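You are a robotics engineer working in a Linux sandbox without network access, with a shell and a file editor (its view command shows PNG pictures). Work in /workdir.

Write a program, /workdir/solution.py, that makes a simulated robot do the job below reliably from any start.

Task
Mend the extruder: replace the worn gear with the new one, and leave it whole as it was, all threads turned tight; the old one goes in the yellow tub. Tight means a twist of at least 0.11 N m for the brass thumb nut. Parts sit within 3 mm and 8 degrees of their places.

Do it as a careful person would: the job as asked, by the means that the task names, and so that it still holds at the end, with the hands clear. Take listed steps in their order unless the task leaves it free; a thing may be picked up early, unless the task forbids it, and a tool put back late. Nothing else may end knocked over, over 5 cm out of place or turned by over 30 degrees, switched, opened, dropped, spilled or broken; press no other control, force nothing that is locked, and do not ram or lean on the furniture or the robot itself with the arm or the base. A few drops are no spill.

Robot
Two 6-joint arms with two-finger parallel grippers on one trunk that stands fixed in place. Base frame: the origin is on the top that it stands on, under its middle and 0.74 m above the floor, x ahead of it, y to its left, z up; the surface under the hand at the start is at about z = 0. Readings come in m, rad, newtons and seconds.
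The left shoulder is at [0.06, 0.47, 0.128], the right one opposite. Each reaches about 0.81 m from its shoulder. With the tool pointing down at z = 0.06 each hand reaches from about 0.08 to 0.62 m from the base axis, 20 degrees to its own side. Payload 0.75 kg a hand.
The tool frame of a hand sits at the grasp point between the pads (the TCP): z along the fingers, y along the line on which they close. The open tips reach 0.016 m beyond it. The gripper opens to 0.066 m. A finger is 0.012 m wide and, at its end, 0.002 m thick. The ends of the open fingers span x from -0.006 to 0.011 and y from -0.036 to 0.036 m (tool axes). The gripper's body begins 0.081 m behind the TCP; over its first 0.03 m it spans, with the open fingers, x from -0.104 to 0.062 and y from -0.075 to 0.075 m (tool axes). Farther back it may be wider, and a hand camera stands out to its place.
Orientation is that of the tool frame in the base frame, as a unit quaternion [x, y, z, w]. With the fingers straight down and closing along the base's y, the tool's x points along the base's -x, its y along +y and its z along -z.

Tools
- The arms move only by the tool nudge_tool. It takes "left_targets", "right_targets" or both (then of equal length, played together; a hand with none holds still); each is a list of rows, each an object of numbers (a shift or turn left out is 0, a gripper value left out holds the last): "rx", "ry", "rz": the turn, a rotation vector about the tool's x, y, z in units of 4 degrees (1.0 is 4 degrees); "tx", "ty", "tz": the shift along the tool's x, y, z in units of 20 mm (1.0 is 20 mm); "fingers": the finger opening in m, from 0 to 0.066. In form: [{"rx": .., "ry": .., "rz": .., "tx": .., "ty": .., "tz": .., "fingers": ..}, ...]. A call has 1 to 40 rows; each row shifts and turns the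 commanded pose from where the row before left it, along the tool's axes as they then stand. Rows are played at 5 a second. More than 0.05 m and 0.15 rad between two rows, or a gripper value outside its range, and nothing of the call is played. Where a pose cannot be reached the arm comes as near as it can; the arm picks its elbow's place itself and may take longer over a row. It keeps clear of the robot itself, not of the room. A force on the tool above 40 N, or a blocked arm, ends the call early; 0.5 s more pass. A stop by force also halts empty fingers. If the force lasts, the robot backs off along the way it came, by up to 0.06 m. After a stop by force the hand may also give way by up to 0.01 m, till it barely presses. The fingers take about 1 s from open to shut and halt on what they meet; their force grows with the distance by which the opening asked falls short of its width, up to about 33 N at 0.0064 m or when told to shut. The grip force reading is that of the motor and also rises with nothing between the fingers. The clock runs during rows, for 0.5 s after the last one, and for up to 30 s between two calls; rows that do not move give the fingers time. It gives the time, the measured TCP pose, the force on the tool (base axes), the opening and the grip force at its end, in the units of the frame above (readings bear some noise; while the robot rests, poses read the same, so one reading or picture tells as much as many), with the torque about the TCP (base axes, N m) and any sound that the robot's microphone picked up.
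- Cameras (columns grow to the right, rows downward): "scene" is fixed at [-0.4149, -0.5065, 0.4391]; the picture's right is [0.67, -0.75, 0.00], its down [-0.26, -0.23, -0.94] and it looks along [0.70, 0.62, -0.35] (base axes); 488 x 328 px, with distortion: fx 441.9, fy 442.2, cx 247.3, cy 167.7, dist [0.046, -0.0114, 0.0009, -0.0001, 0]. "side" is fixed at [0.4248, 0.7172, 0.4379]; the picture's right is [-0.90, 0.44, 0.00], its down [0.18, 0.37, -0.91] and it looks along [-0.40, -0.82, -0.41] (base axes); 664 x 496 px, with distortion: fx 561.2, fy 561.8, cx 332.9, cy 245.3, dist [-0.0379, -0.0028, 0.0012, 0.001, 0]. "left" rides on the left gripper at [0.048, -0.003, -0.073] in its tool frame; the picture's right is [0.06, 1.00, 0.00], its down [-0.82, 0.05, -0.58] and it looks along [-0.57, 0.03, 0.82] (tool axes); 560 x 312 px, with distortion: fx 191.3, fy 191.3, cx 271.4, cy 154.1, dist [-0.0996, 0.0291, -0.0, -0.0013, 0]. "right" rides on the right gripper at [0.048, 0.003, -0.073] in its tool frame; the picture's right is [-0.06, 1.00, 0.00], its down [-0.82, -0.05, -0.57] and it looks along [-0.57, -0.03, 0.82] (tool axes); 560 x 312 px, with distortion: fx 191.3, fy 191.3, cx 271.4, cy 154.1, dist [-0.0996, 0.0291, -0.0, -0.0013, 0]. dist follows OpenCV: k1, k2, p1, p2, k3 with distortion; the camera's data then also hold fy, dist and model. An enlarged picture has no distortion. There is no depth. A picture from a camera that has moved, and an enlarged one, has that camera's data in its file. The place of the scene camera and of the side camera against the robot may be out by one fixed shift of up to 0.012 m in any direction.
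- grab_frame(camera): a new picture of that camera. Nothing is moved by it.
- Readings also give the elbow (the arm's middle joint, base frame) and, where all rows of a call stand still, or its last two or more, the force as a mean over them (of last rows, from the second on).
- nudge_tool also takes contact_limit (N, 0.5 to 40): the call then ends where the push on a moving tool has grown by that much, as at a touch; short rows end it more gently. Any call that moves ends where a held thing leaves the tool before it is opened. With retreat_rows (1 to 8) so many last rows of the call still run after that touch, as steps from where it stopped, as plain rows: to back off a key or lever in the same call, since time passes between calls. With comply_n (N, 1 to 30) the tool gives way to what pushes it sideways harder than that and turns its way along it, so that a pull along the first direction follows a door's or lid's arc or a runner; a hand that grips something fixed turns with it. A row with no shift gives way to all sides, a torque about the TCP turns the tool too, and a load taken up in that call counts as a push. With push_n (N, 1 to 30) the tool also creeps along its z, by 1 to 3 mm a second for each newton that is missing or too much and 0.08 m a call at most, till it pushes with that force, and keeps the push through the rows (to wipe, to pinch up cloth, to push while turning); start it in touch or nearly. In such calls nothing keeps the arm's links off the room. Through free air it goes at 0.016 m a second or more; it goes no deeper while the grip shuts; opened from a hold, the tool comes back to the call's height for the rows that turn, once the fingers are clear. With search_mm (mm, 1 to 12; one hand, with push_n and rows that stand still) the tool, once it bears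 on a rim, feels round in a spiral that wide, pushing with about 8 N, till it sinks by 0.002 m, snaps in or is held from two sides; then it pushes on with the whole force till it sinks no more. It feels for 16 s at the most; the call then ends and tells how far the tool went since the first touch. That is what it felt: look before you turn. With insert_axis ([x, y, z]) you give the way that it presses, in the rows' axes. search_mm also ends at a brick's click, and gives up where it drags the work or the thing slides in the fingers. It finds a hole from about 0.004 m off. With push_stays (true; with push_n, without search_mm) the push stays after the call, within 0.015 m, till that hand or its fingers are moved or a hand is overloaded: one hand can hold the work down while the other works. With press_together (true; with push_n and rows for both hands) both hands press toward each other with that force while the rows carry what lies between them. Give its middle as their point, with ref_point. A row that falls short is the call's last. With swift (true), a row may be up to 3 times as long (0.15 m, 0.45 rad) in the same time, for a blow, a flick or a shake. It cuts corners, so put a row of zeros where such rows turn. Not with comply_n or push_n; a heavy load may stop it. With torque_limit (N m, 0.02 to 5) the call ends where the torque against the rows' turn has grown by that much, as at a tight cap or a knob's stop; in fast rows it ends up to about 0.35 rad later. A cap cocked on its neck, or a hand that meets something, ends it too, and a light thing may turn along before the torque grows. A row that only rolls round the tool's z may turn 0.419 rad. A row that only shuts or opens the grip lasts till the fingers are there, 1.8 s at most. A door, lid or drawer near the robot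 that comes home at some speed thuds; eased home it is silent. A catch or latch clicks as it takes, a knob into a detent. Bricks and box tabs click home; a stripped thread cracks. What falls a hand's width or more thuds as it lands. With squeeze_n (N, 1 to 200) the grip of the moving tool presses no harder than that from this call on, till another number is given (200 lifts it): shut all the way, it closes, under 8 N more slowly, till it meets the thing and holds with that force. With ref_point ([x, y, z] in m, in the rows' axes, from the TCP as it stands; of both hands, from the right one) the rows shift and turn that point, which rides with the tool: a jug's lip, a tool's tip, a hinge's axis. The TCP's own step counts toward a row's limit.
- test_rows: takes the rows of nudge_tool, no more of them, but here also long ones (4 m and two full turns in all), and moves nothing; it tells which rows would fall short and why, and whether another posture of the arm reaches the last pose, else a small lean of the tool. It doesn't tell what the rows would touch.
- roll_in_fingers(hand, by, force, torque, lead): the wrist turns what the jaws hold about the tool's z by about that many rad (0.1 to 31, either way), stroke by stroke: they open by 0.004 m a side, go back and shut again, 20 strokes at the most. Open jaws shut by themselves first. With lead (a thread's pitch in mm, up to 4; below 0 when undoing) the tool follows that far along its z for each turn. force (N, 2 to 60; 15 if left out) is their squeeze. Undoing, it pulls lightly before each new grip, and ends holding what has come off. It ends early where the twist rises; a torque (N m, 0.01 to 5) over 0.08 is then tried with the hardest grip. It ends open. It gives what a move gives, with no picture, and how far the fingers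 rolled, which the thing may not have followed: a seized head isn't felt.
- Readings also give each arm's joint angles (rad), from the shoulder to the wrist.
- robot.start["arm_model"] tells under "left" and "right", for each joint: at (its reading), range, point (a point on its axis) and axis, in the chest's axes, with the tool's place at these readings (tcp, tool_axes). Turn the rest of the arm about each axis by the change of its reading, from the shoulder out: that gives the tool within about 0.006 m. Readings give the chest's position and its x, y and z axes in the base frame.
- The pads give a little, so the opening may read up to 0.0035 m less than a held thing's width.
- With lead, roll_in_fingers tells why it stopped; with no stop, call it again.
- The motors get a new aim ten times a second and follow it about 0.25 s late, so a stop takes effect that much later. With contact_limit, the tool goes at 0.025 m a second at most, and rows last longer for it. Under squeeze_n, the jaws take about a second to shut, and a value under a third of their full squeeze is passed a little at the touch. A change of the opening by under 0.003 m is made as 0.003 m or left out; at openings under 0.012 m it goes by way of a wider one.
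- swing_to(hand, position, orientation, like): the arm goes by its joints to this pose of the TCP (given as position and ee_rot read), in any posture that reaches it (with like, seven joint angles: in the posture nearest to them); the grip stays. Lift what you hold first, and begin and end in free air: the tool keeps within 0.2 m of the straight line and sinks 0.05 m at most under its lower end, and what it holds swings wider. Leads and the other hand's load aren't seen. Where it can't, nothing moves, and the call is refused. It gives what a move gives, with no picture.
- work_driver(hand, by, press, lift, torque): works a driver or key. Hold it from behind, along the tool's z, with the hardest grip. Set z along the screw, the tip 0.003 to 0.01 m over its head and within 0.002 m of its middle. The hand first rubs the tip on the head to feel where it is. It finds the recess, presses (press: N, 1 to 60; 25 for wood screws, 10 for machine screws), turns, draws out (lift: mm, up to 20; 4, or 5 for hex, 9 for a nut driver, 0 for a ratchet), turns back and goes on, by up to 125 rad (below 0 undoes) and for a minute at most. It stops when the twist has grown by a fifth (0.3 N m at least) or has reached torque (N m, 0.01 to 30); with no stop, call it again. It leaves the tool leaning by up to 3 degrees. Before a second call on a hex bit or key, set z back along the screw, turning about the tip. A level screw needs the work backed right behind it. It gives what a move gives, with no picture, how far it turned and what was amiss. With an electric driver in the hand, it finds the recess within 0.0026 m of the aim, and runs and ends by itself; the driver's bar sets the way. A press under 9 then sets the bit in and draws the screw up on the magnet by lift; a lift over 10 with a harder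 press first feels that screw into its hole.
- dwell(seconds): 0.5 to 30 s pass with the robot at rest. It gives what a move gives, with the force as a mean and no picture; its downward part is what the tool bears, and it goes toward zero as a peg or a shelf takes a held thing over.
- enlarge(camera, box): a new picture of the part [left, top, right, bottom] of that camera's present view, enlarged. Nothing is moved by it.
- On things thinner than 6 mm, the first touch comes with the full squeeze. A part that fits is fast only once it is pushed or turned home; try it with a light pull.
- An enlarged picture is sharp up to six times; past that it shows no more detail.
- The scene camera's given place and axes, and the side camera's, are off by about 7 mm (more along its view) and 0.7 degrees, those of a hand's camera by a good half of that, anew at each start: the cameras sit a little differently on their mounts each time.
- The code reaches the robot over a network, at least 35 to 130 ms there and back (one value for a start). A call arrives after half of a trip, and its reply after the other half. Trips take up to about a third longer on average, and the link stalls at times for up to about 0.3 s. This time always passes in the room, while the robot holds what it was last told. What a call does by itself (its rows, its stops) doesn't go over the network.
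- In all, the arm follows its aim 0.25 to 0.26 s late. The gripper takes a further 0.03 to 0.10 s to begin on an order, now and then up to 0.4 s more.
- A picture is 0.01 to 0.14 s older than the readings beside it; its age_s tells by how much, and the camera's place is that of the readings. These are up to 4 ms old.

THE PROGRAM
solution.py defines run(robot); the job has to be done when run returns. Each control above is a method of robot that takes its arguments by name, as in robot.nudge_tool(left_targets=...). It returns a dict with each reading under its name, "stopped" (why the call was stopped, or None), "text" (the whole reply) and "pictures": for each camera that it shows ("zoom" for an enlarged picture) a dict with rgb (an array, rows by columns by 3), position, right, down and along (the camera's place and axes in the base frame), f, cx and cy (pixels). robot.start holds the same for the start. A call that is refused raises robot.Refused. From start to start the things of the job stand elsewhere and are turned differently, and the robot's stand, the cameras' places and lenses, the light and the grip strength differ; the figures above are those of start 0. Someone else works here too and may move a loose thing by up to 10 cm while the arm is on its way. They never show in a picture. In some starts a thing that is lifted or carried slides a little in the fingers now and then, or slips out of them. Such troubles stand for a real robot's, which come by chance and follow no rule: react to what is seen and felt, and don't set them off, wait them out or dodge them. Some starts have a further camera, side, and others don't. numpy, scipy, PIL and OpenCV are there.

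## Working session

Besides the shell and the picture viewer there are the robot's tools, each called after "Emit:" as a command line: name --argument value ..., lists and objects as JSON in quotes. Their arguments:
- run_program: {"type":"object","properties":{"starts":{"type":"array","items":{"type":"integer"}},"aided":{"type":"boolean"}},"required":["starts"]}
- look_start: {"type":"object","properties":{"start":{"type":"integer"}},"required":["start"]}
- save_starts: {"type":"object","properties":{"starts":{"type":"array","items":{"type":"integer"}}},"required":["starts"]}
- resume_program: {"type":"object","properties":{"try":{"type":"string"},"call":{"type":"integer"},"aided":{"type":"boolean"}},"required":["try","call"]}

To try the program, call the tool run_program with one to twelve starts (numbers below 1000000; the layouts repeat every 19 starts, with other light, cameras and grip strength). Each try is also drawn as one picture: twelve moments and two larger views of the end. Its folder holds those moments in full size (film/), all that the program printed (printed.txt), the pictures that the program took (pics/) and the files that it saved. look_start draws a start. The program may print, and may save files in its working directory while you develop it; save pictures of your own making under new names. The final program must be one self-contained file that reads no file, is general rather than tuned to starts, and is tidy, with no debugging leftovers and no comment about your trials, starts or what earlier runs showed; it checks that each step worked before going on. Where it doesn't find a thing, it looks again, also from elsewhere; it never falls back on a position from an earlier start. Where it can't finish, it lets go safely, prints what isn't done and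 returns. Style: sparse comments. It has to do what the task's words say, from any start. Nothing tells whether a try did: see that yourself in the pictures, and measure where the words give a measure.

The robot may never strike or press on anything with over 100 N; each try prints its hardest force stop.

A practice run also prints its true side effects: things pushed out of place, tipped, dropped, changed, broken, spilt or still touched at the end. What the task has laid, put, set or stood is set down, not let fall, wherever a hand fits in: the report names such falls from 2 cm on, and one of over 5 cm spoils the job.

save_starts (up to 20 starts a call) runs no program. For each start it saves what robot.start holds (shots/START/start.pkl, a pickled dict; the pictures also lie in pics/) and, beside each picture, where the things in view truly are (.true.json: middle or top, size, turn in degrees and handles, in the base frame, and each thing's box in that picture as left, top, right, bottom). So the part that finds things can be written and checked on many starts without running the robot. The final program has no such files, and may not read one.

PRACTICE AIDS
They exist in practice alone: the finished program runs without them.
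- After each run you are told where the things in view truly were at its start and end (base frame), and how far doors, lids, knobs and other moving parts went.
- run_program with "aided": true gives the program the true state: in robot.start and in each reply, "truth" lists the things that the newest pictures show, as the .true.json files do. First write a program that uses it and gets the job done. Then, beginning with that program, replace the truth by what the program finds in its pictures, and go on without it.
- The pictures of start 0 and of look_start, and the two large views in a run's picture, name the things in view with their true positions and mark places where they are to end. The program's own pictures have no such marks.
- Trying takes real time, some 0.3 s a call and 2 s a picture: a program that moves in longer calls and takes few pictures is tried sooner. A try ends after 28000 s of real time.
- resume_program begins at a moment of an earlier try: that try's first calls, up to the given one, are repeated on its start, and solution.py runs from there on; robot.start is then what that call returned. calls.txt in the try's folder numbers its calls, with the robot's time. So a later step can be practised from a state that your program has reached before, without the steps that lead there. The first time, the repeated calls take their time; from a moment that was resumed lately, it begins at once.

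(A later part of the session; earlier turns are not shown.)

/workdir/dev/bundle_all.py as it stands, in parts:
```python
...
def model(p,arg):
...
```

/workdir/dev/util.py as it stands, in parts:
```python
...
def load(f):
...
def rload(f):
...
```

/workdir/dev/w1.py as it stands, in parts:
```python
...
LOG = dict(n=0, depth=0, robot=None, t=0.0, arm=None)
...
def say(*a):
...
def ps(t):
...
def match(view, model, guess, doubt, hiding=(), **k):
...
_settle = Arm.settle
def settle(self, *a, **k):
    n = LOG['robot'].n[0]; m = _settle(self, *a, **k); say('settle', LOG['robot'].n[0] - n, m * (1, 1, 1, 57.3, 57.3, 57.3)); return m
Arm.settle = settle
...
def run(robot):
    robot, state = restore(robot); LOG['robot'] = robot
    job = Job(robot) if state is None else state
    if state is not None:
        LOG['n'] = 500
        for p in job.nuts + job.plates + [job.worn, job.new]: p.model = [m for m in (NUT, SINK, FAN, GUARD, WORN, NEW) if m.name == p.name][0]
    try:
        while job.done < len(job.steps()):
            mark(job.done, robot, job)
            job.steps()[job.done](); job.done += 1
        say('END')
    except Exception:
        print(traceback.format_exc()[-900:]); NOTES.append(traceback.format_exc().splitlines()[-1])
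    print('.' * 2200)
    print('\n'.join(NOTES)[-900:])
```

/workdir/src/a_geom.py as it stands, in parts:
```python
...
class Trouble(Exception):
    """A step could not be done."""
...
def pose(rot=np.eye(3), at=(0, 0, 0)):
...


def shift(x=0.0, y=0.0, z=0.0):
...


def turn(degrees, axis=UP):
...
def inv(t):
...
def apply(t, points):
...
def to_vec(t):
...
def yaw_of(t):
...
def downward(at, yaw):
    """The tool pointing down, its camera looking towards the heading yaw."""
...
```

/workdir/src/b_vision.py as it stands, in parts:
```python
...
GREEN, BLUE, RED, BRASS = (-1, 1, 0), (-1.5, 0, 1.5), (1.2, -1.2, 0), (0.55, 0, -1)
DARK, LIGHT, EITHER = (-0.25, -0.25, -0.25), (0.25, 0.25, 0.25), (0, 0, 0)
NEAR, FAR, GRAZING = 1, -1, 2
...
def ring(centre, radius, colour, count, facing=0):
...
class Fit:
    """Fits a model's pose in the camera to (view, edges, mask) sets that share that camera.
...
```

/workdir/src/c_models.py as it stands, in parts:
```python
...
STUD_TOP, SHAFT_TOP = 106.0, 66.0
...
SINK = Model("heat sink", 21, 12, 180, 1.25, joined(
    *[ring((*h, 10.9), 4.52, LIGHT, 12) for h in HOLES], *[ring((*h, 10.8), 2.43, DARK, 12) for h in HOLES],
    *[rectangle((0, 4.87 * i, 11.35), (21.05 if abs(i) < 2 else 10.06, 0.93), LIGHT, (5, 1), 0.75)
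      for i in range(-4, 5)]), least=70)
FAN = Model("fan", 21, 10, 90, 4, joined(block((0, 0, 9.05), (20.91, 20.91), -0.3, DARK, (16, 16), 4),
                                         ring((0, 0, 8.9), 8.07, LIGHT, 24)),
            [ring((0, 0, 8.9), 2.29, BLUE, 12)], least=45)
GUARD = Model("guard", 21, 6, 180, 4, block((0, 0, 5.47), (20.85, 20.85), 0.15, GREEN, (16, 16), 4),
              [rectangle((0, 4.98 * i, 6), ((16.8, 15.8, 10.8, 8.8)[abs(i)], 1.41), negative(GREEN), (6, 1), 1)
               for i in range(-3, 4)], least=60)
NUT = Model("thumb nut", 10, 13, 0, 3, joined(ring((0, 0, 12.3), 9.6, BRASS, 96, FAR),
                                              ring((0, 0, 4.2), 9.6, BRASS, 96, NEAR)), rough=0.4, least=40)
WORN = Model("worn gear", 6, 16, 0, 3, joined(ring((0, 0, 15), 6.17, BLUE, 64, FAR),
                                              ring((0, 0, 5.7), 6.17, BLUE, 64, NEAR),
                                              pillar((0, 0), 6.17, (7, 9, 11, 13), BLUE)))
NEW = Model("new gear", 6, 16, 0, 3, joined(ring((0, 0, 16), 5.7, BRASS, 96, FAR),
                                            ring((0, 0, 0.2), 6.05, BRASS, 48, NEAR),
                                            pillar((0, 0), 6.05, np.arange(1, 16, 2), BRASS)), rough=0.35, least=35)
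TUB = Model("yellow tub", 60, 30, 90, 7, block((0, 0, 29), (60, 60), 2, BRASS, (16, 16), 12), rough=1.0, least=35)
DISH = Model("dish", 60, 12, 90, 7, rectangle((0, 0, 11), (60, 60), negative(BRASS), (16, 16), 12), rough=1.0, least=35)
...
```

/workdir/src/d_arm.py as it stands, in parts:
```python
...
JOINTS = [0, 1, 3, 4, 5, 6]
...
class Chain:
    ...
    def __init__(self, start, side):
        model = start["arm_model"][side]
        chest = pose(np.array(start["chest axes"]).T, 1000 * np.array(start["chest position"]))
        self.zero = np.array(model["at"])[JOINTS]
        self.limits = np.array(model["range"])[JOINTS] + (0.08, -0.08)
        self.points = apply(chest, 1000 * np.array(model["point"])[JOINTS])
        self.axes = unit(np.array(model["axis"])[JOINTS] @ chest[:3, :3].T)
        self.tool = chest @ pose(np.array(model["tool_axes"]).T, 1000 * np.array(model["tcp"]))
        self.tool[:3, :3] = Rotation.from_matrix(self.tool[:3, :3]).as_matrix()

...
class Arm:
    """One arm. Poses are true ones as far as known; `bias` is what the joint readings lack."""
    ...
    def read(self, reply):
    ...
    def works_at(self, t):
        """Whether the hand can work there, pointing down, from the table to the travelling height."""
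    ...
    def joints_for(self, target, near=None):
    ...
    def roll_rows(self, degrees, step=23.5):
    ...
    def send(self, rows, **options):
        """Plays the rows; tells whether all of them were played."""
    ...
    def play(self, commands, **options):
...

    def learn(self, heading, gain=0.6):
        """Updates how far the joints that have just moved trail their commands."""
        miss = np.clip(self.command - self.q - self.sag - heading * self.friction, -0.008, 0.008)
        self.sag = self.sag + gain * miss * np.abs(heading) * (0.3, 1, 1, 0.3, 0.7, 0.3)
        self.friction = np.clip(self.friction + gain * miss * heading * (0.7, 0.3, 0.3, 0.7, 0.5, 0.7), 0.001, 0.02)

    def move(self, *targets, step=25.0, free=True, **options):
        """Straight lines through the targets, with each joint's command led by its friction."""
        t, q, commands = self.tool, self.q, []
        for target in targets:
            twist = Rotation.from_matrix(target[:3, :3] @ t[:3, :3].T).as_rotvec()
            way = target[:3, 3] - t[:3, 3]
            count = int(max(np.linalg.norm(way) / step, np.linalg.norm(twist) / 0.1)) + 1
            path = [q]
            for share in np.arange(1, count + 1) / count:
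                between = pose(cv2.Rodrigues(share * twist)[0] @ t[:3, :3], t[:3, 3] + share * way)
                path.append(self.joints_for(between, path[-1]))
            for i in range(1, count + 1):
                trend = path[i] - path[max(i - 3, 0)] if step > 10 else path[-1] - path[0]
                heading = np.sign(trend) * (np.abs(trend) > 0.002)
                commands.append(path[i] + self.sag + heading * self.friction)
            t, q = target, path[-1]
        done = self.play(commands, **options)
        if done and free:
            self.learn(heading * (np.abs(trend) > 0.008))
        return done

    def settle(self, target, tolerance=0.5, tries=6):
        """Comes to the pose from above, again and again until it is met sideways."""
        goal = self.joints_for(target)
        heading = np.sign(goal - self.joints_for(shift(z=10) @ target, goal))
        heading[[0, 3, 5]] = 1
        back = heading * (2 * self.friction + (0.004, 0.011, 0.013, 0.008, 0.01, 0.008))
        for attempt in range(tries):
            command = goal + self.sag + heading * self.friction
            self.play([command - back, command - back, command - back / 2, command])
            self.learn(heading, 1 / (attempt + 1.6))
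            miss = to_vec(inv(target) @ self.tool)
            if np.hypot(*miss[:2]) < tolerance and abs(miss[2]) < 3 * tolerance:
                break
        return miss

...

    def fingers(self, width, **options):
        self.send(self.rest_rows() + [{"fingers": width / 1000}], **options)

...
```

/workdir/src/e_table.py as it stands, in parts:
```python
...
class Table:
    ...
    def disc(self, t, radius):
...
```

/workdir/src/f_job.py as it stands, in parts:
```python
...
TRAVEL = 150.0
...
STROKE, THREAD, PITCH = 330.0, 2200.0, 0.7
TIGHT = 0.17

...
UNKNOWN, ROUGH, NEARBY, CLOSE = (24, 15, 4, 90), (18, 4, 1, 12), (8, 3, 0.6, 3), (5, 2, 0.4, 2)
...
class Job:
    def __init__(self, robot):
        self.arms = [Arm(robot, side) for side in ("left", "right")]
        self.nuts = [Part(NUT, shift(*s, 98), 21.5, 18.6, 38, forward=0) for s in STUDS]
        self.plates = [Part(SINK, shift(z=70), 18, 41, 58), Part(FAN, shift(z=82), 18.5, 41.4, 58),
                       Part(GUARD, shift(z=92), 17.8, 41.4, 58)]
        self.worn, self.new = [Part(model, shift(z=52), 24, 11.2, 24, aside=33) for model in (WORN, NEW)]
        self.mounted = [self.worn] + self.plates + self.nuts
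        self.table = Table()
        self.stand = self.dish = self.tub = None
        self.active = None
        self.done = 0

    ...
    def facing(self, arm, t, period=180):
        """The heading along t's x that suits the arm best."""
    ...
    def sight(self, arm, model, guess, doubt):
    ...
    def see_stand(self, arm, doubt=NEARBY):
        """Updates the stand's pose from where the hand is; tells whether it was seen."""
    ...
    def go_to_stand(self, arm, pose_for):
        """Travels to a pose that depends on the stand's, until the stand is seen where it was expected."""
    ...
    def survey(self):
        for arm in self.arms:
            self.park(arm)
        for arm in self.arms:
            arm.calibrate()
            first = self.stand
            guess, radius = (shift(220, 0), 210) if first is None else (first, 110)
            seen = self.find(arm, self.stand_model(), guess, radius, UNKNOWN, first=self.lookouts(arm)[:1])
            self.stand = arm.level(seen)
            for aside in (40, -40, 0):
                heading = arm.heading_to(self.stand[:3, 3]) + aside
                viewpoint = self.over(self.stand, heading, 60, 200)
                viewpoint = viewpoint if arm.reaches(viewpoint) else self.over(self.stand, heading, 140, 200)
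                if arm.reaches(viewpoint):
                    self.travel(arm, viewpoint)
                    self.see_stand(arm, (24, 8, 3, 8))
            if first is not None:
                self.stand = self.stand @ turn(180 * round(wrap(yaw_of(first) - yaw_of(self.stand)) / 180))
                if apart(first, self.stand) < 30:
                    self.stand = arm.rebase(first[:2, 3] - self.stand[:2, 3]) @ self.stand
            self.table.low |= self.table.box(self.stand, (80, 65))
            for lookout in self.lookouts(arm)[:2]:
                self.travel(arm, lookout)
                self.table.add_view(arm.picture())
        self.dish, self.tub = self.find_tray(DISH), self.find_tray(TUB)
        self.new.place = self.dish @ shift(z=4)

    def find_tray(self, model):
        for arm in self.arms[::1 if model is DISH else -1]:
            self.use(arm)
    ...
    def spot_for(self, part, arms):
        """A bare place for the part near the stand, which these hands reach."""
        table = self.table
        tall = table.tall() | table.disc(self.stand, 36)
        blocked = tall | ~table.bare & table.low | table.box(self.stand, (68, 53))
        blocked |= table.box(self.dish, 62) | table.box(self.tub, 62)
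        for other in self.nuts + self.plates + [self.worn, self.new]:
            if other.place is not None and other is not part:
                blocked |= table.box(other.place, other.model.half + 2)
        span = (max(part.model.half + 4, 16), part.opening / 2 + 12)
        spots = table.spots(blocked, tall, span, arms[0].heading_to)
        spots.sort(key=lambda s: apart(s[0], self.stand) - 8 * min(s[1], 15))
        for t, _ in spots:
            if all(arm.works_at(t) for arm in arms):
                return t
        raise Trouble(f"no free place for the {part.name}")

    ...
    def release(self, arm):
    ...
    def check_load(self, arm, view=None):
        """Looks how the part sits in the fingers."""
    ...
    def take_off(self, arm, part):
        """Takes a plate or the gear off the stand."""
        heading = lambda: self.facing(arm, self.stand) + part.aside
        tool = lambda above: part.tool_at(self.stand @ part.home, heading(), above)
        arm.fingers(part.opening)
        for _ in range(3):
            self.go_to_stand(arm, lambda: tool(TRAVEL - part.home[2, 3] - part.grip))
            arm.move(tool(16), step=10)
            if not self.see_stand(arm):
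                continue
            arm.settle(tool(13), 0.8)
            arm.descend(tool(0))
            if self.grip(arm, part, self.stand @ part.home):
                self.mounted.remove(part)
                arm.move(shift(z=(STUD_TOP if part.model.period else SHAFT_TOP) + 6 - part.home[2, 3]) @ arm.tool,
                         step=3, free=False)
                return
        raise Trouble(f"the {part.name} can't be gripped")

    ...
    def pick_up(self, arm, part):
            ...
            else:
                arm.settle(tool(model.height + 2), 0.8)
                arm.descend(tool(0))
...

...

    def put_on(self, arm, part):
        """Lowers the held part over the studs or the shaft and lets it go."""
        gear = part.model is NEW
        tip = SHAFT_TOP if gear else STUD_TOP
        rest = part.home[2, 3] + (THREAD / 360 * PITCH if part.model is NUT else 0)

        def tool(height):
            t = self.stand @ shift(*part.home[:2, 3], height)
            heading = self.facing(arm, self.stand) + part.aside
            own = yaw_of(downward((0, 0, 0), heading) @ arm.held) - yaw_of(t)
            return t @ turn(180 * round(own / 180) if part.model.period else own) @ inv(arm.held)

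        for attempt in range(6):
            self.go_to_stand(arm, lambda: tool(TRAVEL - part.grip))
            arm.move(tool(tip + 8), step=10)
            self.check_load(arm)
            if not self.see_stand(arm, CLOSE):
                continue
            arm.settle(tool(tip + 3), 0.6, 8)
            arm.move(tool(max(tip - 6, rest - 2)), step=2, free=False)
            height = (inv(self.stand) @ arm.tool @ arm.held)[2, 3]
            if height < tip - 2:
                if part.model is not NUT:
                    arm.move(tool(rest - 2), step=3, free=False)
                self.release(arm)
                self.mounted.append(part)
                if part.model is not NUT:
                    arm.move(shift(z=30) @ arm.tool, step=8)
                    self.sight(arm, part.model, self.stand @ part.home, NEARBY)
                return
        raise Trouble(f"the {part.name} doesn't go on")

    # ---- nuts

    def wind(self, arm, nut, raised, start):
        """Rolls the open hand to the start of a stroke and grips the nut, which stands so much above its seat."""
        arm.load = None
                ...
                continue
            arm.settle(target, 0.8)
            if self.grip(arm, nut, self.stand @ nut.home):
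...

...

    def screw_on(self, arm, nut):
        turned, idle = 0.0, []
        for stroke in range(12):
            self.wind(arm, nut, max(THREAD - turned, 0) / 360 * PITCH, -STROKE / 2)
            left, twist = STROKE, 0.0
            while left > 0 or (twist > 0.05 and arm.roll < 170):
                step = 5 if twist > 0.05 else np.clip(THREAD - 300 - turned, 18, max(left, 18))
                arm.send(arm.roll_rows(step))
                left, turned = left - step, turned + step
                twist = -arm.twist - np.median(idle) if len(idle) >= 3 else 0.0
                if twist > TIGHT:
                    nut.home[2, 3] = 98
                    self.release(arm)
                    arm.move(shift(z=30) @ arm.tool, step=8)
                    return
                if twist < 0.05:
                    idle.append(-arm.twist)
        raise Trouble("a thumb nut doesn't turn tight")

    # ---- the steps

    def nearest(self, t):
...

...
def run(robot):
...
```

```bash
cd /workdir && python3 - <<'EOF'
s=open('src/d_arm.py').read()
i=s.index('    def learn('); j=s.index('    def move(')
s=s[:i]+'''    def learn(self, heading, gain=0.4):
        """Updates how far the joints that have just moved trail their commands."""
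        miss = (self.command - self.q - self.sag - heading * self.friction) * np.abs(heading)
        miss *= gain * min(1, 0.015 / (np.abs(miss).max() + 1e-9))
        share = np.array([0.4, 0.85, 0.85, 0.4, 0.85, 0.4])
        self.sag = self.sag + share * miss
        self.friction = np.clip(self.friction + (1 - share) * miss * heading, 0.001, 0.02)

'''+s[j:]
i=s.index('    def settle('); j=s.index('    def fingers(')
s=s[:i]+'''    def settle(self, target, across, up=2.0):
        """Comes to the pose from above, again and again until it is met; tells whether it was."""
        goal = self.joints_for(target)
        heading = np.sign(goal - self.joints_for(shift(z=10) @ target, goal))
        heading[[0, 3, 5]] = 1
        back = heading * (2 * self.friction + (0.004, 0.011, 0.013, 0.008, 0.01, 0.008))
        for attempt in range(24):
            command = goal + self.sag + heading * self.friction
            self.play([command - back, command - back, command - back / 2, command])
            self.learn(heading, max(1 / (attempt + 2.5), 0.2))
            miss = apply(inv(target) @ self.tool, (0, 0, 18)) - (0, 0, 18)
            if max(np.hypot(*miss[:2]) / across, abs(miss[2]) / up) < 1 + attempt / 24:
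                return True
        return False

    def descend(self, target):
        """Straight down to the pose, and again until the height is right."""
        self.move(target, step=4)
        for _ in range(6):
            high = self.tool[2, 3] - target[2, 3]
            if abs(high) < 0.7:
                break
            self.move(shift(z=6) @ target, step=6, free=False)
            self.move(shift(z=-0.4 * np.clip(high, -3, 3)) @ target, step=2, free=False)

'''+s[j:]
s=s.replace('''np.array(model["range"])[JOINTS] + (0.08, -0.08)''','''np.array(model["range"])[JOINTS] + np.outer((1, 1, 1, 1, 1, 0), (0.08, -0.08))''')
open('src/d_arm.py','w').write(s)

s=open('src/c_models.py').read()
s=s.replace('''ring((0, 0, 16), 5.7, BRASS, 96, FAR)''','''ring((0, 0, 16), 5.7, GOLD, 96, FAR)''').replace("ring((0, 0, 0.2), 6.05, BRASS,","ring((0, 0, 0.2), 6.05, GOLD,").replace("np.arange(1, 16, 2), BRASS)), rough=0.35, least=35)","np.arange(1, 16, 2), GOLD)), rough=0.35, least=28)")
open('src/c_models.py','w').write(s)
s=open('src/b_vision.py').read()
s=s.replace("DARK, LIGHT, EITHER =","GOLD = (0.13, 0.9, -1.4)\nDARK, LIGHT, EITHER =")
open('src/b_vision.py','w').write(s)

s=open('src/f_job.py').read()
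i=s.index('    def put_on('); j=s.index('    # ---- nuts')
s=s[:i]+'''    def put_on(self, arm, part):
        """Lowers the held part over the studs or the shaft and lets it go."""
        tip = SHAFT_TOP if part.model is NEW else STUD_TOP
        rest = part.home[2, 3] + (THREAD / 360 * PITCH if part.model is NUT else 0)

        def tool(height):
            t = self.stand @ shift(*part.home[:2, 3], height)
            heading = self.facing(arm, self.stand) + part.aside
            own = yaw_of(downward((0, 0, 0), heading) @ arm.held) - yaw_of(t)
            return t @ turn(180 * round(own / 180) if part.model.period else own) @ inv(arm.held)

        def down_to(height):
            at = (inv(self.stand) @ arm.tool @ arm.held)[:3, 3]
            return at[2] < height and np.linalg.norm(at[:2] - part.home[:2, 3]) < 2.2

        for _ in range(12):
            self.go_to_stand(arm, lambda: tool(max(tip + 8, STUD_TOP + 20 - part.grip)))
            arm.move(tool(tip + 8), step=10)
            self.check_load(arm)
            if not self.see_stand(arm, CLOSE) or not arm.settle(tool(tip + 3), 0.7, 1.5):
                continue
            arm.move(tool(tip - 5.5), step=3, free=False)
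            if not down_to(tip - 1.4):
                continue
            if part.model is not NUT:
                arm.move(tool(rest - 2), step=3, free=False)
                if not down_to(rest + 3):
                    continue
            self.release(arm)
            self.mounted.append(part)
            arm.move(shift(z=20) @ arm.tool, step=8)
            seen = self.sight(arm, part.model, self.stand @ shift(*part.home[:2, 3], rest), NEARBY)
            return
        raise Trouble(f"the {part.name} doesn't go on")

'''+s[j:]
s=s.replace("self.go_to_stand(arm, lambda: tool(max(tip + 8, STUD_TOP + 20 - part.grip)))","self.go_to_stand(arm, lambda: tool(TRAVEL - part.grip))")
i=s.index('    def screw_on('); j=s.index('    # ---- the steps')
s=s[:i]+'''    def screw_on(self, arm, nut):
        """Turns the nut down until the twist stays well above that of its free run."""
        turned, idle = 0.0, []
        for _ in range(12):
            self.wind(arm, nut, max(THREAD - turned, 0) / 360 * PITCH, -STROKE / 2)
            end, twists = turned + STROKE, [0.0]
            while turned < end:
                step = min(5 if twists[-1] > 0.05 else max(THREAD - 300 - turned, 12), end - turned)
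                arm.send(arm.roll_rows(step))
                turned += step
                twists.append(-arm.twist - np.median(idle) if len(idle) >= 4 else 0.0)
                if twists[-1] < 0.05:
                    idle.append(-arm.twist)
                if any(len(twists) > n and min(np.mean(twists[-n:]), twists[-1] + 0.03) > level for n, level in TIGHT):
                    nut.home[2, 3] = 98
                    self.release(arm)
                    arm.move(shift(z=30) @ arm.tool, step=8)
                    return
        raise Trouble("a thumb nut doesn't turn tight")

'''+s[j:]
s=s.replace("TIGHT = 0.17","TIGHT = ((1, 0.25), (3, 0.17), (8, 0.135))")
s=s.replace("arm.settle(tool(13), 0.8)","arm.settle(tool(13), 1.2)").replace("arm.settle(tool(model.height + 2), 0.8)","arm.settle(tool(model.height + 2), 1.2)").replace("arm.settle(target, 0.8)","arm.settle(target, 0.85)")
s=s.replace('''        self.new.place = self.dish @ shift(z=4)
''','''        self.new.place = self.dish @ shift(z=4)
        if not all(arm.works_at(self.stand) for arm in self.arms):
            self.relay = self.spot_for(self.new, self.arms)
''')
s=s.replace("self.stand = self.dish = self.tub = None","self.stand = self.dish = self.tub = self.relay = None")
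s=s.replace('''        span = (max(part''','''        if self.relay is not None and len(arms) == 1:
            blocked |= table.disc(self.relay, 32)
        span = (max(part''')
open('src/f_job.py','w').write(s)

s=open('dev/w1.py').read()
s=s.replace('''m = _settle(self, *a, **k); say('settle', LOG['robot'].n[0] - n, m * (1, 1, 1, 57.3, 57.3, 57.3)); return m''','''m = _settle(self, *a, **k); say('settle', LOG['robot'].n[0] - n, m, to_vec(inv(a[0]) @ self.tool) * (1, 1, 1, 57.3, 57.3, 57.3)); return m
_desc = Arm.descend
def descend(self, t):
    n = LOG['robot'].n[0]; _desc(self, t); say('descend', LOG['robot'].n[0] - n, to_vec(inv(t) @ self.tool)[:3])
Arm.descend = descend
_mv = Arm.move
def move(self, *a, **k):
    r = _mv(self, *a, **k)
    if self.load and k.get('free') is False and LOG.get('job'): say('  at', ps(inv(LOG['job'].stand) @ self.tool @ self.held), 'F', self.force)
    return r
Arm.move = move''')
s=s.replace("    if state is not None:\n","    LOG['job'] = job\n    if state is not None:\n")
open('dev/w1.py','w').write(s)
EOF
cat > dev/rematch.py <<'EOF'
# rematch.py name globs...: re-runs match for saved pictures with the current models
exec(open('/workdir/dev/util.py').read())
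name=sys.argv[1]; M={m.name[:4].strip():m for m in (NUT,SINK,FAN,GUARD,WORN,NEW,TUB,DISH)}[name]
_F=Fit.__init__; last={}
def fi(s,*a,**k): _F(s,*a,**k); last['f']=s
Fit.__init__=fi
for g in sys.argv[2:]:
    for f in sorted(glob.glob('/workdir/runs/%s/m*_%s.pkl'%(g,name))):
        m=pickle.load(open(f,'rb')); d=rload(os.path.dirname(f)+'/p'+os.path.basename(f)[1:4]+'.pkl'); last['f']=None
        r=match(d['v'],M,m['guess'],m['doubt'],m['hiding']); F=last['f']
        if F is not None and (F.share<float(os.environ.get('SH',0.9)) or not m['ok']): print(f[14:],m['ok'],r is not None,'%.2f %d'%(F.share,F.count),(d['v'].pose@F.pose)[:3,3]-m['got'][:3,3], 'held' if d.get('load') else '')
EOF
python3 dev/rematch.py new '019_*'; dev/mk.sh dev/w1.py
```

```text
019_start38/m071_new.pkl False True 0.95 41 [ 0.02  0.04 -0.01] held
019_start40/m062_new.pkl False False 0.00 0 [-5.76 -5.64  0.  ] 
019_start40/m076_new.pkl True True 0.88 79 [ 0.   -0.14  0.15] 
019_start44/m065_new.pkl False True 0.89 39 [-0.03 -0.07 -0.17] held
019_start44/m067_new.pkl True True 0.83 74 [-0.56  1.63  2.11] 
019_start45/m065_new.pkl False True 1.00 44 [0.   0.04 0.11] held
019_start45/m067_new.pkl False True 0.71 64 [-1.25  1.2   3.07] 
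```

Emit:
run_program --starts '[41,44,45,46,47,48,49,50,51,52,53,54]' --aided true

```text
start 41: the program ran to its end; ended at 529 s after 348 calls; force stops 0; side effects: ex sink is still touched; picture: runs/021_start41/film.png
truly, at the start (base frame, m): extruder motor middle [0.287, -0.065, 0.053], turned -71.0 degrees; idler lever middle [0.285, -0.082, 0.06], turned -71.0 degrees; aluminium spacer middle [0.268, -0.055, 0.06], turned -71.0 degrees; heat sink middle [0.287, -0.065, 0.076], turned -71.0 degrees; cooling fan middle [0.287, -0.065, 0.087], turned -71.0 degrees; fan guard middle [0.287, -0.065, 0.095], turned -71.0 degrees; new gear middle [0.246, 0.238, 0.012], turned -81.0 degrees; brass thumb nut middle [0.268, -0.055, 0.104], turned -71.0 degrees; brass thumb nut middle [0.307, -0.075, 0.104], turned -71.0 degrees; worn gear middle [0.287, -0.065, 0.06], turned -71.0 degrees; yellow tub top [0.334, -0.257, 0.004], turned -96.0 degrees; yellow tub middle [0.334, -0.257, 0.015], turned -96.0 degrees; extruder leaflet middle [0.506, 0.058, 0.133], turned -84.0 degrees; spare part dish middle [0.246, 0.238, 0.006], turned -81.0 degrees; teal t-shirt middle [0.407, -0.552, 0.048], its own corners (two of the hem, then the upper outer ends) [[0.313, -0.56, 0.007], [0.418, -0.533, 0.006], [0.327, -0.681, 0.016], [0.338, -0.493, 0.005]], the middle of its top edge [0.518, -0.585, 0.009], 12% lying open; wash basket middle [0.415, -0.575, 0.043], turned -90.0 degrees
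truly, at the end (base frame, m): extruder motor middle [0.287, -0.065, 0.053], turned -71.0 degrees; idler lever middle [0.285, -0.082, 0.06], turned -71.0 degrees; aluminium spacer middle [0.267, -0.056, 0.06], turned -71.0 degrees; heat sink middle [0.292, -0.064, 0.111], turned -71.0 degrees; cooling fan middle [0.232, -0.202, 0.005], turned 177.0 degrees; fan guard middle [0.144, -0.086, 0.003], turned -103.0 degrees; new gear middle [0.287, -0.066, 0.06], turned -69.0 degrees; brass thumb nut middle [0.235, 0.038, 0.007], turned -23.0 degrees; brass thumb nut middle [0.186, -0.144, 0.007], turned -20.0 degrees; worn gear middle [0.329, -0.259, 0.012], turned -178.0 degrees; yellow tub top [0.334, -0.257, 0.004], turned -96.0 degrees; yellow tub middle [0.334, -0.257, 0.015], turned -96.0 degrees; extruder leaflet middle [0.506, 0.058, 0.133], turned -84.0 degrees; spare part dish middle [0.246, 0.238, 0.006], turned -81.0 degrees
tools/robot_link.py", line 67, in call
    return self._answer()
           ~~~~~~~~~~~~^^
Refused: row 1 steps farther than a row can; nothing moved

..................................................................................................................................................................................................................................................................................................................................................................................................................................................................................................................................................................................................................................................................................................................................................................................................................................................................................................................................................................................................................................................................................................................................................................................................................................................................................................................................................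......................................................................................................................................................................................................................................................................................................................................................................................................................................................................................................................................................................................................................................................................................................................................................................................................................................................................................................................................
Refused: row 1 steps farther than a row can; nothing moved

start 44: the program ran to its end; ended at 849 s after 589 calls; force stops 0; side effects: none; picture: runs/021_start44/film.png
truly, at the start (base frame, m): extruder motor middle [0.211, 0.018, 0.053], turned -101.0 degrees; idler lever middle [0.2, 0.004, 0.06], turned -101.0 degrees; aluminium spacer middle [0.199, 0.036, 0.06], turned -101.0 degrees; heat sink middle [0.211, 0.018, 0.076], turned -101.0 degrees; cooling fan middle [0.211, 0.018, 0.087], turned -101.0 degrees; fan guard middle [0.211, 0.018, 0.095], turned -101.0 degrees; new gear middle [0.162, 0.193, 0.012], turned -73.0 degrees; brass thumb nut middle [0.199, 0.036, 0.104], turned -101.0 degrees; brass thumb nut middle [0.223, -0.001, 0.104], turned -101.0 degrees; worn gear middle [0.211, 0.018, 0.06], turned -101.0 degrees; yellow tub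 top [0.203, -0.288, 0.004], turned -64.0 degrees; extruder leaflet middle [0.446, -0.058, 0.133], turned -96.0 degrees; spare part dish middle [0.162, 0.193, 0.006], turned -73.0 degrees; yellow tub middle [0.203, -0.288, 0.015], turned -64.0 degrees
truly, at the end (base frame, m): extruder motor middle [0.212, 0.018, 0.053], turned -99.0 degrees; idler lever middle [0.202, 0.004, 0.06], turned -100.0 degrees; aluminium spacer middle [0.199, 0.036, 0.06], turned -99.0 degrees; heat sink middle [0.212, 0.019, 0.076], turned -99.0 degrees; cooling fan middle [0.212, 0.019, 0.087], turned -99.0 degrees; fan guard middle [0.212, 0.018, 0.095], turned -99.0 degrees; new gear middle [0.212, 0.018, 0.06], turned -69.0 degrees; brass thumb nut middle [0.199, 0.036, 0.104], turned 177.0 degrees; brass thumb nut middle [0.225, 0.001, 0.104], turned 172.0 degrees; worn gear middle [0.198, -0.282, 0.012], turned -158.0 degrees; yellow tub top [0.203, -0.288, 0.004], turned -64.0 degrees; yellow tub middle [0.203, -0.288, 0.015], turned -64.0 degrees; teal t-shirt middle [0.357, -0.552, 0.048], its own corners (two of the hem, then the upper outer ends) [[0.263, -0.561, 0.007], [0.368, -0.533, 0.006], [0.277, -0.681, 0.016], [0.288, -0.493, 0.005]], the middle of its top edge [0.468, -0.585, 0.009], 12% lying open; spare part dish middle [0.162, 0.193, 0.006], turned -73.0 degrees; wash basket middle [0.365, -0.575, 0.043], turned -90.0 degrees
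583  roll 47 twist -0.242 w 18.5
 841 c584  roll 52 twist -0.324 w 18.5
 841 c585  roll 57 twist -0.311 w 18.5
 842 c586  roll 62 twist -0.340 w 18.5
 842 c586  release R
 844 c587   -> (195.0 32.2 98.2 y-144.7 t0.9) in stand (14.8 16.4 98.3 y134.0 t0.7) F [2.2 9.2 1.1]
 849 c589 END
...................................................................................................................................................................................................................................................................................................................................................................................................................................................................................................................................................................................................................................................................................................................................................................................................................................................................................................................................................................................................................................................................................................................................................................................................................................................................................................................................................................................................................................................................................................................................................................................................................................................................................................................................................................................................................................................................................................................................................................................................................................................................................................................................................................................................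.....................................................................................
 849 c589 END

start 45: the program ran to its end; ended at 948 s after 620 calls; force stops 0; side effects: none; picture: runs/021_start45/film.png
truly, at the start (base frame, m): extruder motor middle [0.206, 0.009, 0.053], turned -80.0 degrees; idler lever middle [0.201, -0.008, 0.06], turned -80.0 degrees; aluminium spacer middle [0.188, 0.022, 0.06], turned -80.0 degrees; heat sink middle [0.206, 0.009, 0.076], turned -80.0 degrees; cooling fan middle [0.206, 0.009, 0.087], turned -80.0 degrees; fan guard middle [0.206, 0.009, 0.095], turned -80.0 degrees; new gear middle [0.219, 0.229, 0.012], turned -123.0 degrees; brass thumb nut middle [0.188, 0.022, 0.104], turned -80.0 degrees; brass thumb nut middle [0.224, -0.003, 0.104], turned -80.0 degrees; worn gear middle [0.206, 0.009, 0.06], turned -80.0 degrees; yellow tub top [0.24, -0.193, 0.004], turned -87.0 degrees; extruder leaflet middle [0.5, -0.042, 0.133], turned -87.0 degrees; yellow tub middle [0.24, -0.193, 0.015], turned -87.0 degrees; spare part dish middle [0.219, 0.229, 0.006], turned -123.0 degrees; teal t-shirt middle [0.407, -0.502, 0.048], its own corners (two of the hem, then the upper outer ends) [[0.313, -0.511, 0.007], [0.417, -0.484, 0.006], [0.326, -0.632, 0.016], [0.338, -0.443, 0.005]], the middle of its top edge [0.517, -0.535, 0.009], 12% lying open
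truly, at the end (base frame, m): extruder motor middle [0.203, 0.013, 0.053], turned -84.0 degrees; idler lever middle [0.198, -0.003, 0.06], turned -84.0 degrees; aluminium spacer middle [0.186, 0.027, 0.06], turned -84.0 degrees; heat sink middle [0.203, 0.013, 0.076], turned -84.0 degrees; cooling fan middle [0.203, 0.014, 0.087], turned -84.0 degrees; fan guard middle [0.203, 0.013, 0.095], turned -84.0 degrees; new gear middle [0.203, 0.013, 0.06], turned -120.0 degrees; brass thumb nut middle [0.186, 0.027, 0.104], turned -145.0 degrees; brass thumb nut middle [0.22, 0.0, 0.104], turned -156.0 degrees; worn gear middle [0.234, -0.187, 0.012], turned -154.0 degrees; yellow tub top [0.241, -0.192, 0.004], turned -87.0 degrees; spare part dish middle [0.219, 0.229, 0.006], turned -123.0 degrees; teal t-shirt middle [0.407, -0.502, 0.048], its own corners (two of the hem, then the upper outer ends) [[0.313, -0.511, 0.007], [0.417, -0.484, 0.006], [0.326, -0.632, 0.016], [0.338, -0.443, 0.005]], the middle of its top edge [0.517, -0.535, 0.009], 12% lying open; yellow tub middle [0.241, -0.192, 0.015], turned -87.0 degrees; wash basket middle [0.415, -0.525, 0.043], turned -90.0 degrees
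0 END
........................................................................................................................................................................................................................................................................................................................................................................................................................................................................................................................................................................................................................................................................................................................................................................................................................................................................................................................................................................................................................................................................................................................................................................................................................................................................................................................................................................................................................................................................................................................................................................................................................................................................................................................................................................................................................................................................................................................................................................................................................................................................................................................................................................................................................................................................................
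 476 c296 DROP heat sink from (86.0 180.6 104.7 y124.9 t0.0) stand (221.8 13.7 1.5 y100.8 t0.3)
 481 c301   TRUE extruder motor [0.206, 0.009, 0.053] -80.0 tilt 0
 481 c301   TRUE heat sink [0.072, 0.182, 0.006] -55.0 tilt 0
 481 c301   found (86.3 186.5 -1.1 y126.7 t0.0) False
 948 c620 END

start 46: the program ran to its end; ended at 858 s after 572 calls; force stops 0; side effects: none; picture: runs/021_start46/film.png
truly, at the start (base frame, m): extruder motor middle [0.142, -0.092, 0.053], turned -136.0 degrees; idler lever middle [0.125, -0.097, 0.06], turned -136.0 degrees; aluminium spacer middle [0.142, -0.07, 0.06], turned -136.0 degrees; heat sink middle [0.142, -0.092, 0.076], turned -136.0 degrees; cooling fan middle [0.142, -0.092, 0.087], turned -136.0 degrees; fan guard middle [0.142, -0.092, 0.095], turned -136.0 degrees; new gear middle [0.123, 0.233, 0.012], turned -98.0 degrees; brass thumb nut middle [0.142, -0.07, 0.104], turned -136.0 degrees; brass thumb nut middle [0.141, -0.114, 0.104], turned -136.0 degrees; yellow tub top [0.14, -0.29, 0.004], turned -68.0 degrees; teal t-shirt middle [0.307, -0.602, 0.048], its own corners (two of the hem, then the upper outer ends) [[0.213, -0.611, 0.007], [0.317, -0.584, 0.006], [0.226, -0.732, 0.016], [0.238, -0.543, 0.005]], the middle of its top edge [0.417, -0.635, 0.009], 12% lying open; extruder leaflet middle [0.391, -0.143, 0.133], turned -100.0 degrees; yellow tub middle [0.14, -0.29, 0.015], turned -68.0 degrees; wash basket middle [0.315, -0.625, 0.043], turned -90.0 degrees; spare part dish middle [0.123, 0.233, 0.006], turned -98.0 degrees
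truly, at the end (base frame, m): extruder motor middle [0.142, -0.092, 0.053], turned -136.0 degrees; idler lever middle [0.125, -0.097, 0.06], turned -136.0 degrees; aluminium spacer middle [0.142, -0.07, 0.06], turned -136.0 degrees; heat sink middle [0.142, -0.092, 0.076], turned -136.0 degrees; cooling fan middle [0.142, -0.092, 0.087], turned -136.0 degrees; fan guard middle [0.142, -0.092, 0.095], turned -136.0 degrees; new gear middle [0.142, -0.092, 0.06], turned -127.0 degrees; brass thumb nut middle [0.142, -0.07, 0.104], turned 108.0 degrees; brass thumb nut middle [0.141, -0.114, 0.104], turned 136.0 degrees; worn gear middle [0.138, -0.294, 0.012], turned -148.0 degrees; yellow tub top [0.14, -0.29, 0.004], turned -68.0 degrees; yellow tub middle [0.14, -0.29, 0.015], turned -68.0 degrees; spare part dish middle [0.123, 0.233, 0.006], turned -98.0 degrees; teal t-shirt middle [0.307, -0.602, 0.048], its own corners (two of the hem, then the upper outer ends) [[0.213, -0.611, 0.007], [0.317, -0.584, 0.006], [0.226, -0.732, 0.016], [0.238, -0.543, 0.005]], the middle of its top edge [0.417, -0.635, 0.009], 12% lying open; wash basket middle [0.315, -0.625, 0.043], turned -90.0 degrees; extruder leaflet middle [0.391, -0.143, 0.133], turned -100.0 degrees
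566  roll 77 twist -0.248 w 18.5
 849 c567  roll 82 twist -0.257 w 18.5
 850 c568  roll 87 twist -0.308 w 18.5
 851 c569  roll 92 twist -0.355 w 18.6
 851 c569  release R
 852 c570   -> (143.0 -69.9 97.9 y148.5 t0.6) in stand (15.5 15.3 98.1 y104.4 t0.3) F [0.9 3.8 0.6]
 858 c572 END
...................................................................................................................................................................................................................................................................................................................................................................................................................................................................................................................................................................................................................................................................................................................................................................................................................................................................................................................................................................................................................................................................................................................................................................................................................................................................................................................................................................................................................................................................................................................................................................................................................................................................................................................................................................................................................................................................................................................................................................................................................................................................................................................................................................................................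.....................................................................................
 858 c572 END

start 47: the program ran to its end; ended at 800 s after 549 calls; force stops 0; side effects: none; picture: runs/021_start47/film.png
truly, at the start (base frame, m): extruder motor middle [0.195, 0.066, 0.053], turned -123.0 degrees; idler lever middle [0.18, 0.057, 0.06], turned -123.0 degrees; aluminium spacer middle [0.19, 0.087, 0.06], turned -123.0 degrees; heat sink middle [0.195, 0.066, 0.076], turned -123.0 degrees; cooling fan middle [0.195, 0.066, 0.087], turned -123.0 degrees; fan guard middle [0.195, 0.066, 0.095], turned -123.0 degrees; new gear middle [0.188, 0.273, 0.012], turned -79.0 degrees; brass thumb nut middle [0.19, 0.087, 0.104], turned -123.0 degrees; brass thumb nut middle [0.2, 0.044, 0.104], turned -123.0 degrees; worn gear middle [0.195, 0.066, 0.06], turned -123.0 degrees; yellow tub top [0.178, -0.26, 0.004], turned -103.0 degrees; extruder leaflet middle [0.392, 0.04, 0.133], turned -89.0 degrees; spare part dish middle [0.188, 0.273, 0.006], turned -79.0 degrees; yellow tub middle [0.178, -0.26, 0.015], turned -103.0 degrees
truly, at the end (base frame, m): extruder motor middle [0.191, 0.067, 0.053], turned -126.0 degrees; idler lever middle [0.176, 0.059, 0.06], turned -126.0 degrees; aluminium spacer middle [0.188, 0.089, 0.06], turned -126.0 degrees; heat sink middle [0.192, 0.067, 0.076], turned -126.0 degrees; cooling fan middle [0.192, 0.067, 0.087], turned -126.0 degrees; fan guard middle [0.192, 0.067, 0.095], turned -126.0 degrees; new gear middle [0.191, 0.067, 0.06], turned -114.0 degrees; brass thumb nut middle [0.188, 0.089, 0.104], turned 60.0 degrees; brass thumb nut middle [0.195, 0.045, 0.104], turned 127.0 degrees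; worn gear middle [0.178, -0.257, 0.012], turned -148.0 degrees; yellow tub top [0.178, -0.259, 0.004], turned -103.0 degrees; teal t-shirt middle [0.307, -0.552, 0.048], its own corners (two of the hem, then the upper outer ends) [[0.213, -0.561, 0.007], [0.318, -0.533, 0.006], [0.227, -0.681, 0.016], [0.238, -0.493, 0.005]], the middle of its top edge [0.418, -0.585, 0.009], 12% lying open; spare part dish middle [0.188, 0.273, 0.006], turned -79.0 degrees; yellow tub middle [0.178, -0.259, 0.015], turned -103.0 degrees; wash basket middle [0.315, -0.575, 0.043], turned -90.0 degrees; extruder leaflet middle [0.392, 0.04, 0.133], turned -89.0 degrees
roll 113 twist -0.268 w 18.6
 790 c543  roll 117 twist -0.348 w 18.6
 791 c544  roll 123 twist -0.343 w 18.6
 792 c545  roll 127 twist -0.390 w 18.6
 792 c545  release L
 793 c546   -> (189.3 87.7 97.9 y124.0 t0.2) in stand (15.8 15.7 97.9 y69.1 t0.3) F [ 2.2 -2.6  0.1]
 800 c549 END
.............................................................................................................................................................................................................................................................................................................................................................................................................................................................................................................................................................................................................................................................................................................................................................................................................................................................................................................................................................................................................................................................................................................................................................................................................................................................................................................................................................................................................................................................................................................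...........................................................................................................................................................................................................................................................................................................................................................................................................................................................................................................................................................................................................................................................................................................................................................................
 800 c549 END

start 48: the program ran to its end; ended at 955 s after 660 calls; force stops 0; side effects: none; picture: runs/021_start48/film.png
truly, at the start (base frame, m): extruder motor middle [0.206, 0.101, 0.053], turned -94.0 degrees; idler lever middle [0.198, 0.086, 0.06], turned -94.0 degrees; aluminium spacer middle [0.192, 0.118, 0.06], turned -94.0 degrees; heat sink middle [0.207, 0.101, 0.076], turned -94.0 degrees; cooling fan middle [0.207, 0.101, 0.087], turned -94.0 degrees; fan guard middle [0.207, 0.101, 0.095], turned -94.0 degrees; new gear middle [0.333, 0.263, 0.012], turned -105.0 degrees; brass thumb nut middle [0.192, 0.118, 0.104], turned -94.0 degrees; brass thumb nut middle [0.221, 0.085, 0.104], turned -94.0 degrees; worn gear middle [0.207, 0.101, 0.06], turned -94.0 degrees; yellow tub top [0.256, -0.229, 0.004], turned -51.0 degrees; extruder leaflet middle [0.509, -0.059, 0.133], turned -96.0 degrees; yellow tub middle [0.256, -0.229, 0.015], turned -51.0 degrees; spare part dish middle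 [0.333, 0.263, 0.006], turned -105.0 degrees
truly, at the end (base frame, m): extruder motor middle [0.204, 0.105, 0.053], turned -95.0 degrees; idler lever middle [0.195, 0.09, 0.06], turned -96.0 degrees; aluminium spacer middle [0.19, 0.122, 0.06], turned -95.0 degrees; heat sink middle [0.204, 0.104, 0.076], turned -96.0 degrees; cooling fan middle [0.204, 0.104, 0.087], turned -96.0 degrees; fan guard middle [0.204, 0.104, 0.095], turned -95.0 degrees; new gear middle [0.205, 0.105, 0.06], turned -131.0 degrees; brass thumb nut middle [0.19, 0.122, 0.104], turned -147.0 degrees; brass thumb nut middle [0.218, 0.088, 0.104], turned 179.0 degrees; worn gear middle [0.26, -0.219, 0.012], turned -162.0 degrees; yellow tub top [0.256, -0.229, 0.004], turned -51.0 degrees; yellow tub middle [0.256, -0.229, 0.015], turned -51.0 degrees; spare part dish middle [0.333, 0.263, 0.006], turned -105.0 degrees; teal t-shirt middle [0.407, -0.552, 0.048], its own corners (two of the hem, then the upper outer ends) [[0.313, -0.561, 0.007], [0.417, -0.534, 0.006], [0.326, -0.682, 0.016], [0.338, -0.493, 0.005]], the middle of its top edge [0.517, -0.585, 0.009], 12% lying open; wash basket middle [0.415, -0.575, 0.043], turned -90.0 degrees
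 roll 40 twist -0.259 w 18.3
 947 c655  roll 45 twist -0.306 w 18.3
 948 c656  roll 50 twist -0.317 w 18.3
 949 c657  roll 55 twist -0.358 w 18.3
 949 c657  release L
 950 c658   -> (194.5 125.7 97.9 y-133.6 t0.5) in stand (16.1 16.5 98.0 y140.9 t0.3) F [ 0.8 -2.5 -1. ]
 955 c660 END
...................................................................................................................................................................................................................................................................................................................................................................................................................................................................................................................................................................................................................................................................................................................................................................................................................................................................................................................................................................................................................................................................................................................................................................................................................................................................................................................................................................................................................................................................................................................................................................................................................................................................................................................................................................................................................................................................................................................................................................................................................................................................................................................................................................................................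.....................................................................................
 955 c660 END

start 49: the program ran to its end; ended at 763 s after 545 calls; force stops 0; side effects: none; picture: runs/021_start49/film.png
truly, at the start (base frame, m): extruder motor middle [0.165, -0.022, 0.053], turned -130.0 degrees; idler lever middle [0.15, -0.029, 0.06], turned -130.0 degrees; aluminium spacer middle [0.163, 0.0, 0.06], turned -130.0 degrees; heat sink middle [0.165, -0.022, 0.076], turned -130.0 degrees; cooling fan middle [0.165, -0.022, 0.087], turned -130.0 degrees; fan guard middle [0.165, -0.022, 0.095], turned -130.0 degrees; new gear middle [0.298, 0.299, 0.012], turned -64.0 degrees; brass thumb nut middle [0.163, 0.0, 0.104], turned -130.0 degrees; brass thumb nut middle [0.167, -0.043, 0.104], turned -130.0 degrees; worn gear middle [0.165, -0.022, 0.06], turned -130.0 degrees; yellow tub top [0.287, -0.234, 0.004], turned -106.0 degrees; yellow tub middle [0.287, -0.234, 0.015], turned -106.0 degrees; extruder leaflet middle [0.498, -0.073, 0.133], turned -90.0 degrees; spare part dish middle [0.298, 0.299, 0.006], turned -64.0 degrees; teal t-shirt middle [0.407, -0.552, 0.048], its own corners (two of the hem, then the upper outer ends) [[0.313, -0.56, 0.007], [0.418, -0.533, 0.006], [0.327, -0.681, 0.016], [0.338, -0.493, 0.005]], the middle of its top edge [0.518, -0.585, 0.009], 12% lying open
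truly, at the end (base frame, m): extruder motor middle [0.165, -0.023, 0.053], turned -130.0 degrees; idler lever middle [0.149, -0.029, 0.06], turned -130.0 degrees; aluminium spacer middle [0.163, 0.0, 0.06], turned -130.0 degrees; heat sink middle [0.165, -0.022, 0.076], turned -130.0 degrees; cooling fan middle [0.165, -0.023, 0.087], turned -130.0 degrees; fan guard middle [0.165, -0.022, 0.095], turned -130.0 degrees; new gear middle [0.165, -0.023, 0.06], turned -125.0 degrees; brass thumb nut middle [0.163, -0.001, 0.104], turned 144.0 degrees; brass thumb nut middle [0.167, -0.044, 0.104], turned 100.0 degrees; worn gear middle [0.284, -0.231, 0.012], turned -167.0 degrees; yellow tub top [0.287, -0.234, 0.004], turned -106.0 degrees; spare part dish middle [0.298, 0.299, 0.006], turned -64.0 degrees; yellow tub middle [0.287, -0.234, 0.015], turned -106.0 degrees; teal t-shirt middle [0.407, -0.552, 0.048], its own corners (two of the hem, then the upper outer ends) [[0.313, -0.56, 0.007], [0.418, -0.533, 0.006], [0.327, -0.681, 0.016], [0.338, -0.493, 0.005]], the middle of its top edge [0.518, -0.585, 0.009], 12% lying open; wash basket middle [0.415, -0.575, 0.043], turned -90.0 degrees
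539  roll 44 twist -0.263 w 18.8
 755 c540  roll 49 twist -0.311 w 18.8
 755 c541  roll 54 twist -0.320 w 18.8
 756 c542  roll 59 twist -0.339 w 18.8
 756 c542  release R
 758 c543   -> (162.9 -1.9 97.9 y-171.7 t1.0) in stand (14.7 15.6 98.2 y137.0 t0.7) F [1.3 6.2 0.5]
 763 c545 END
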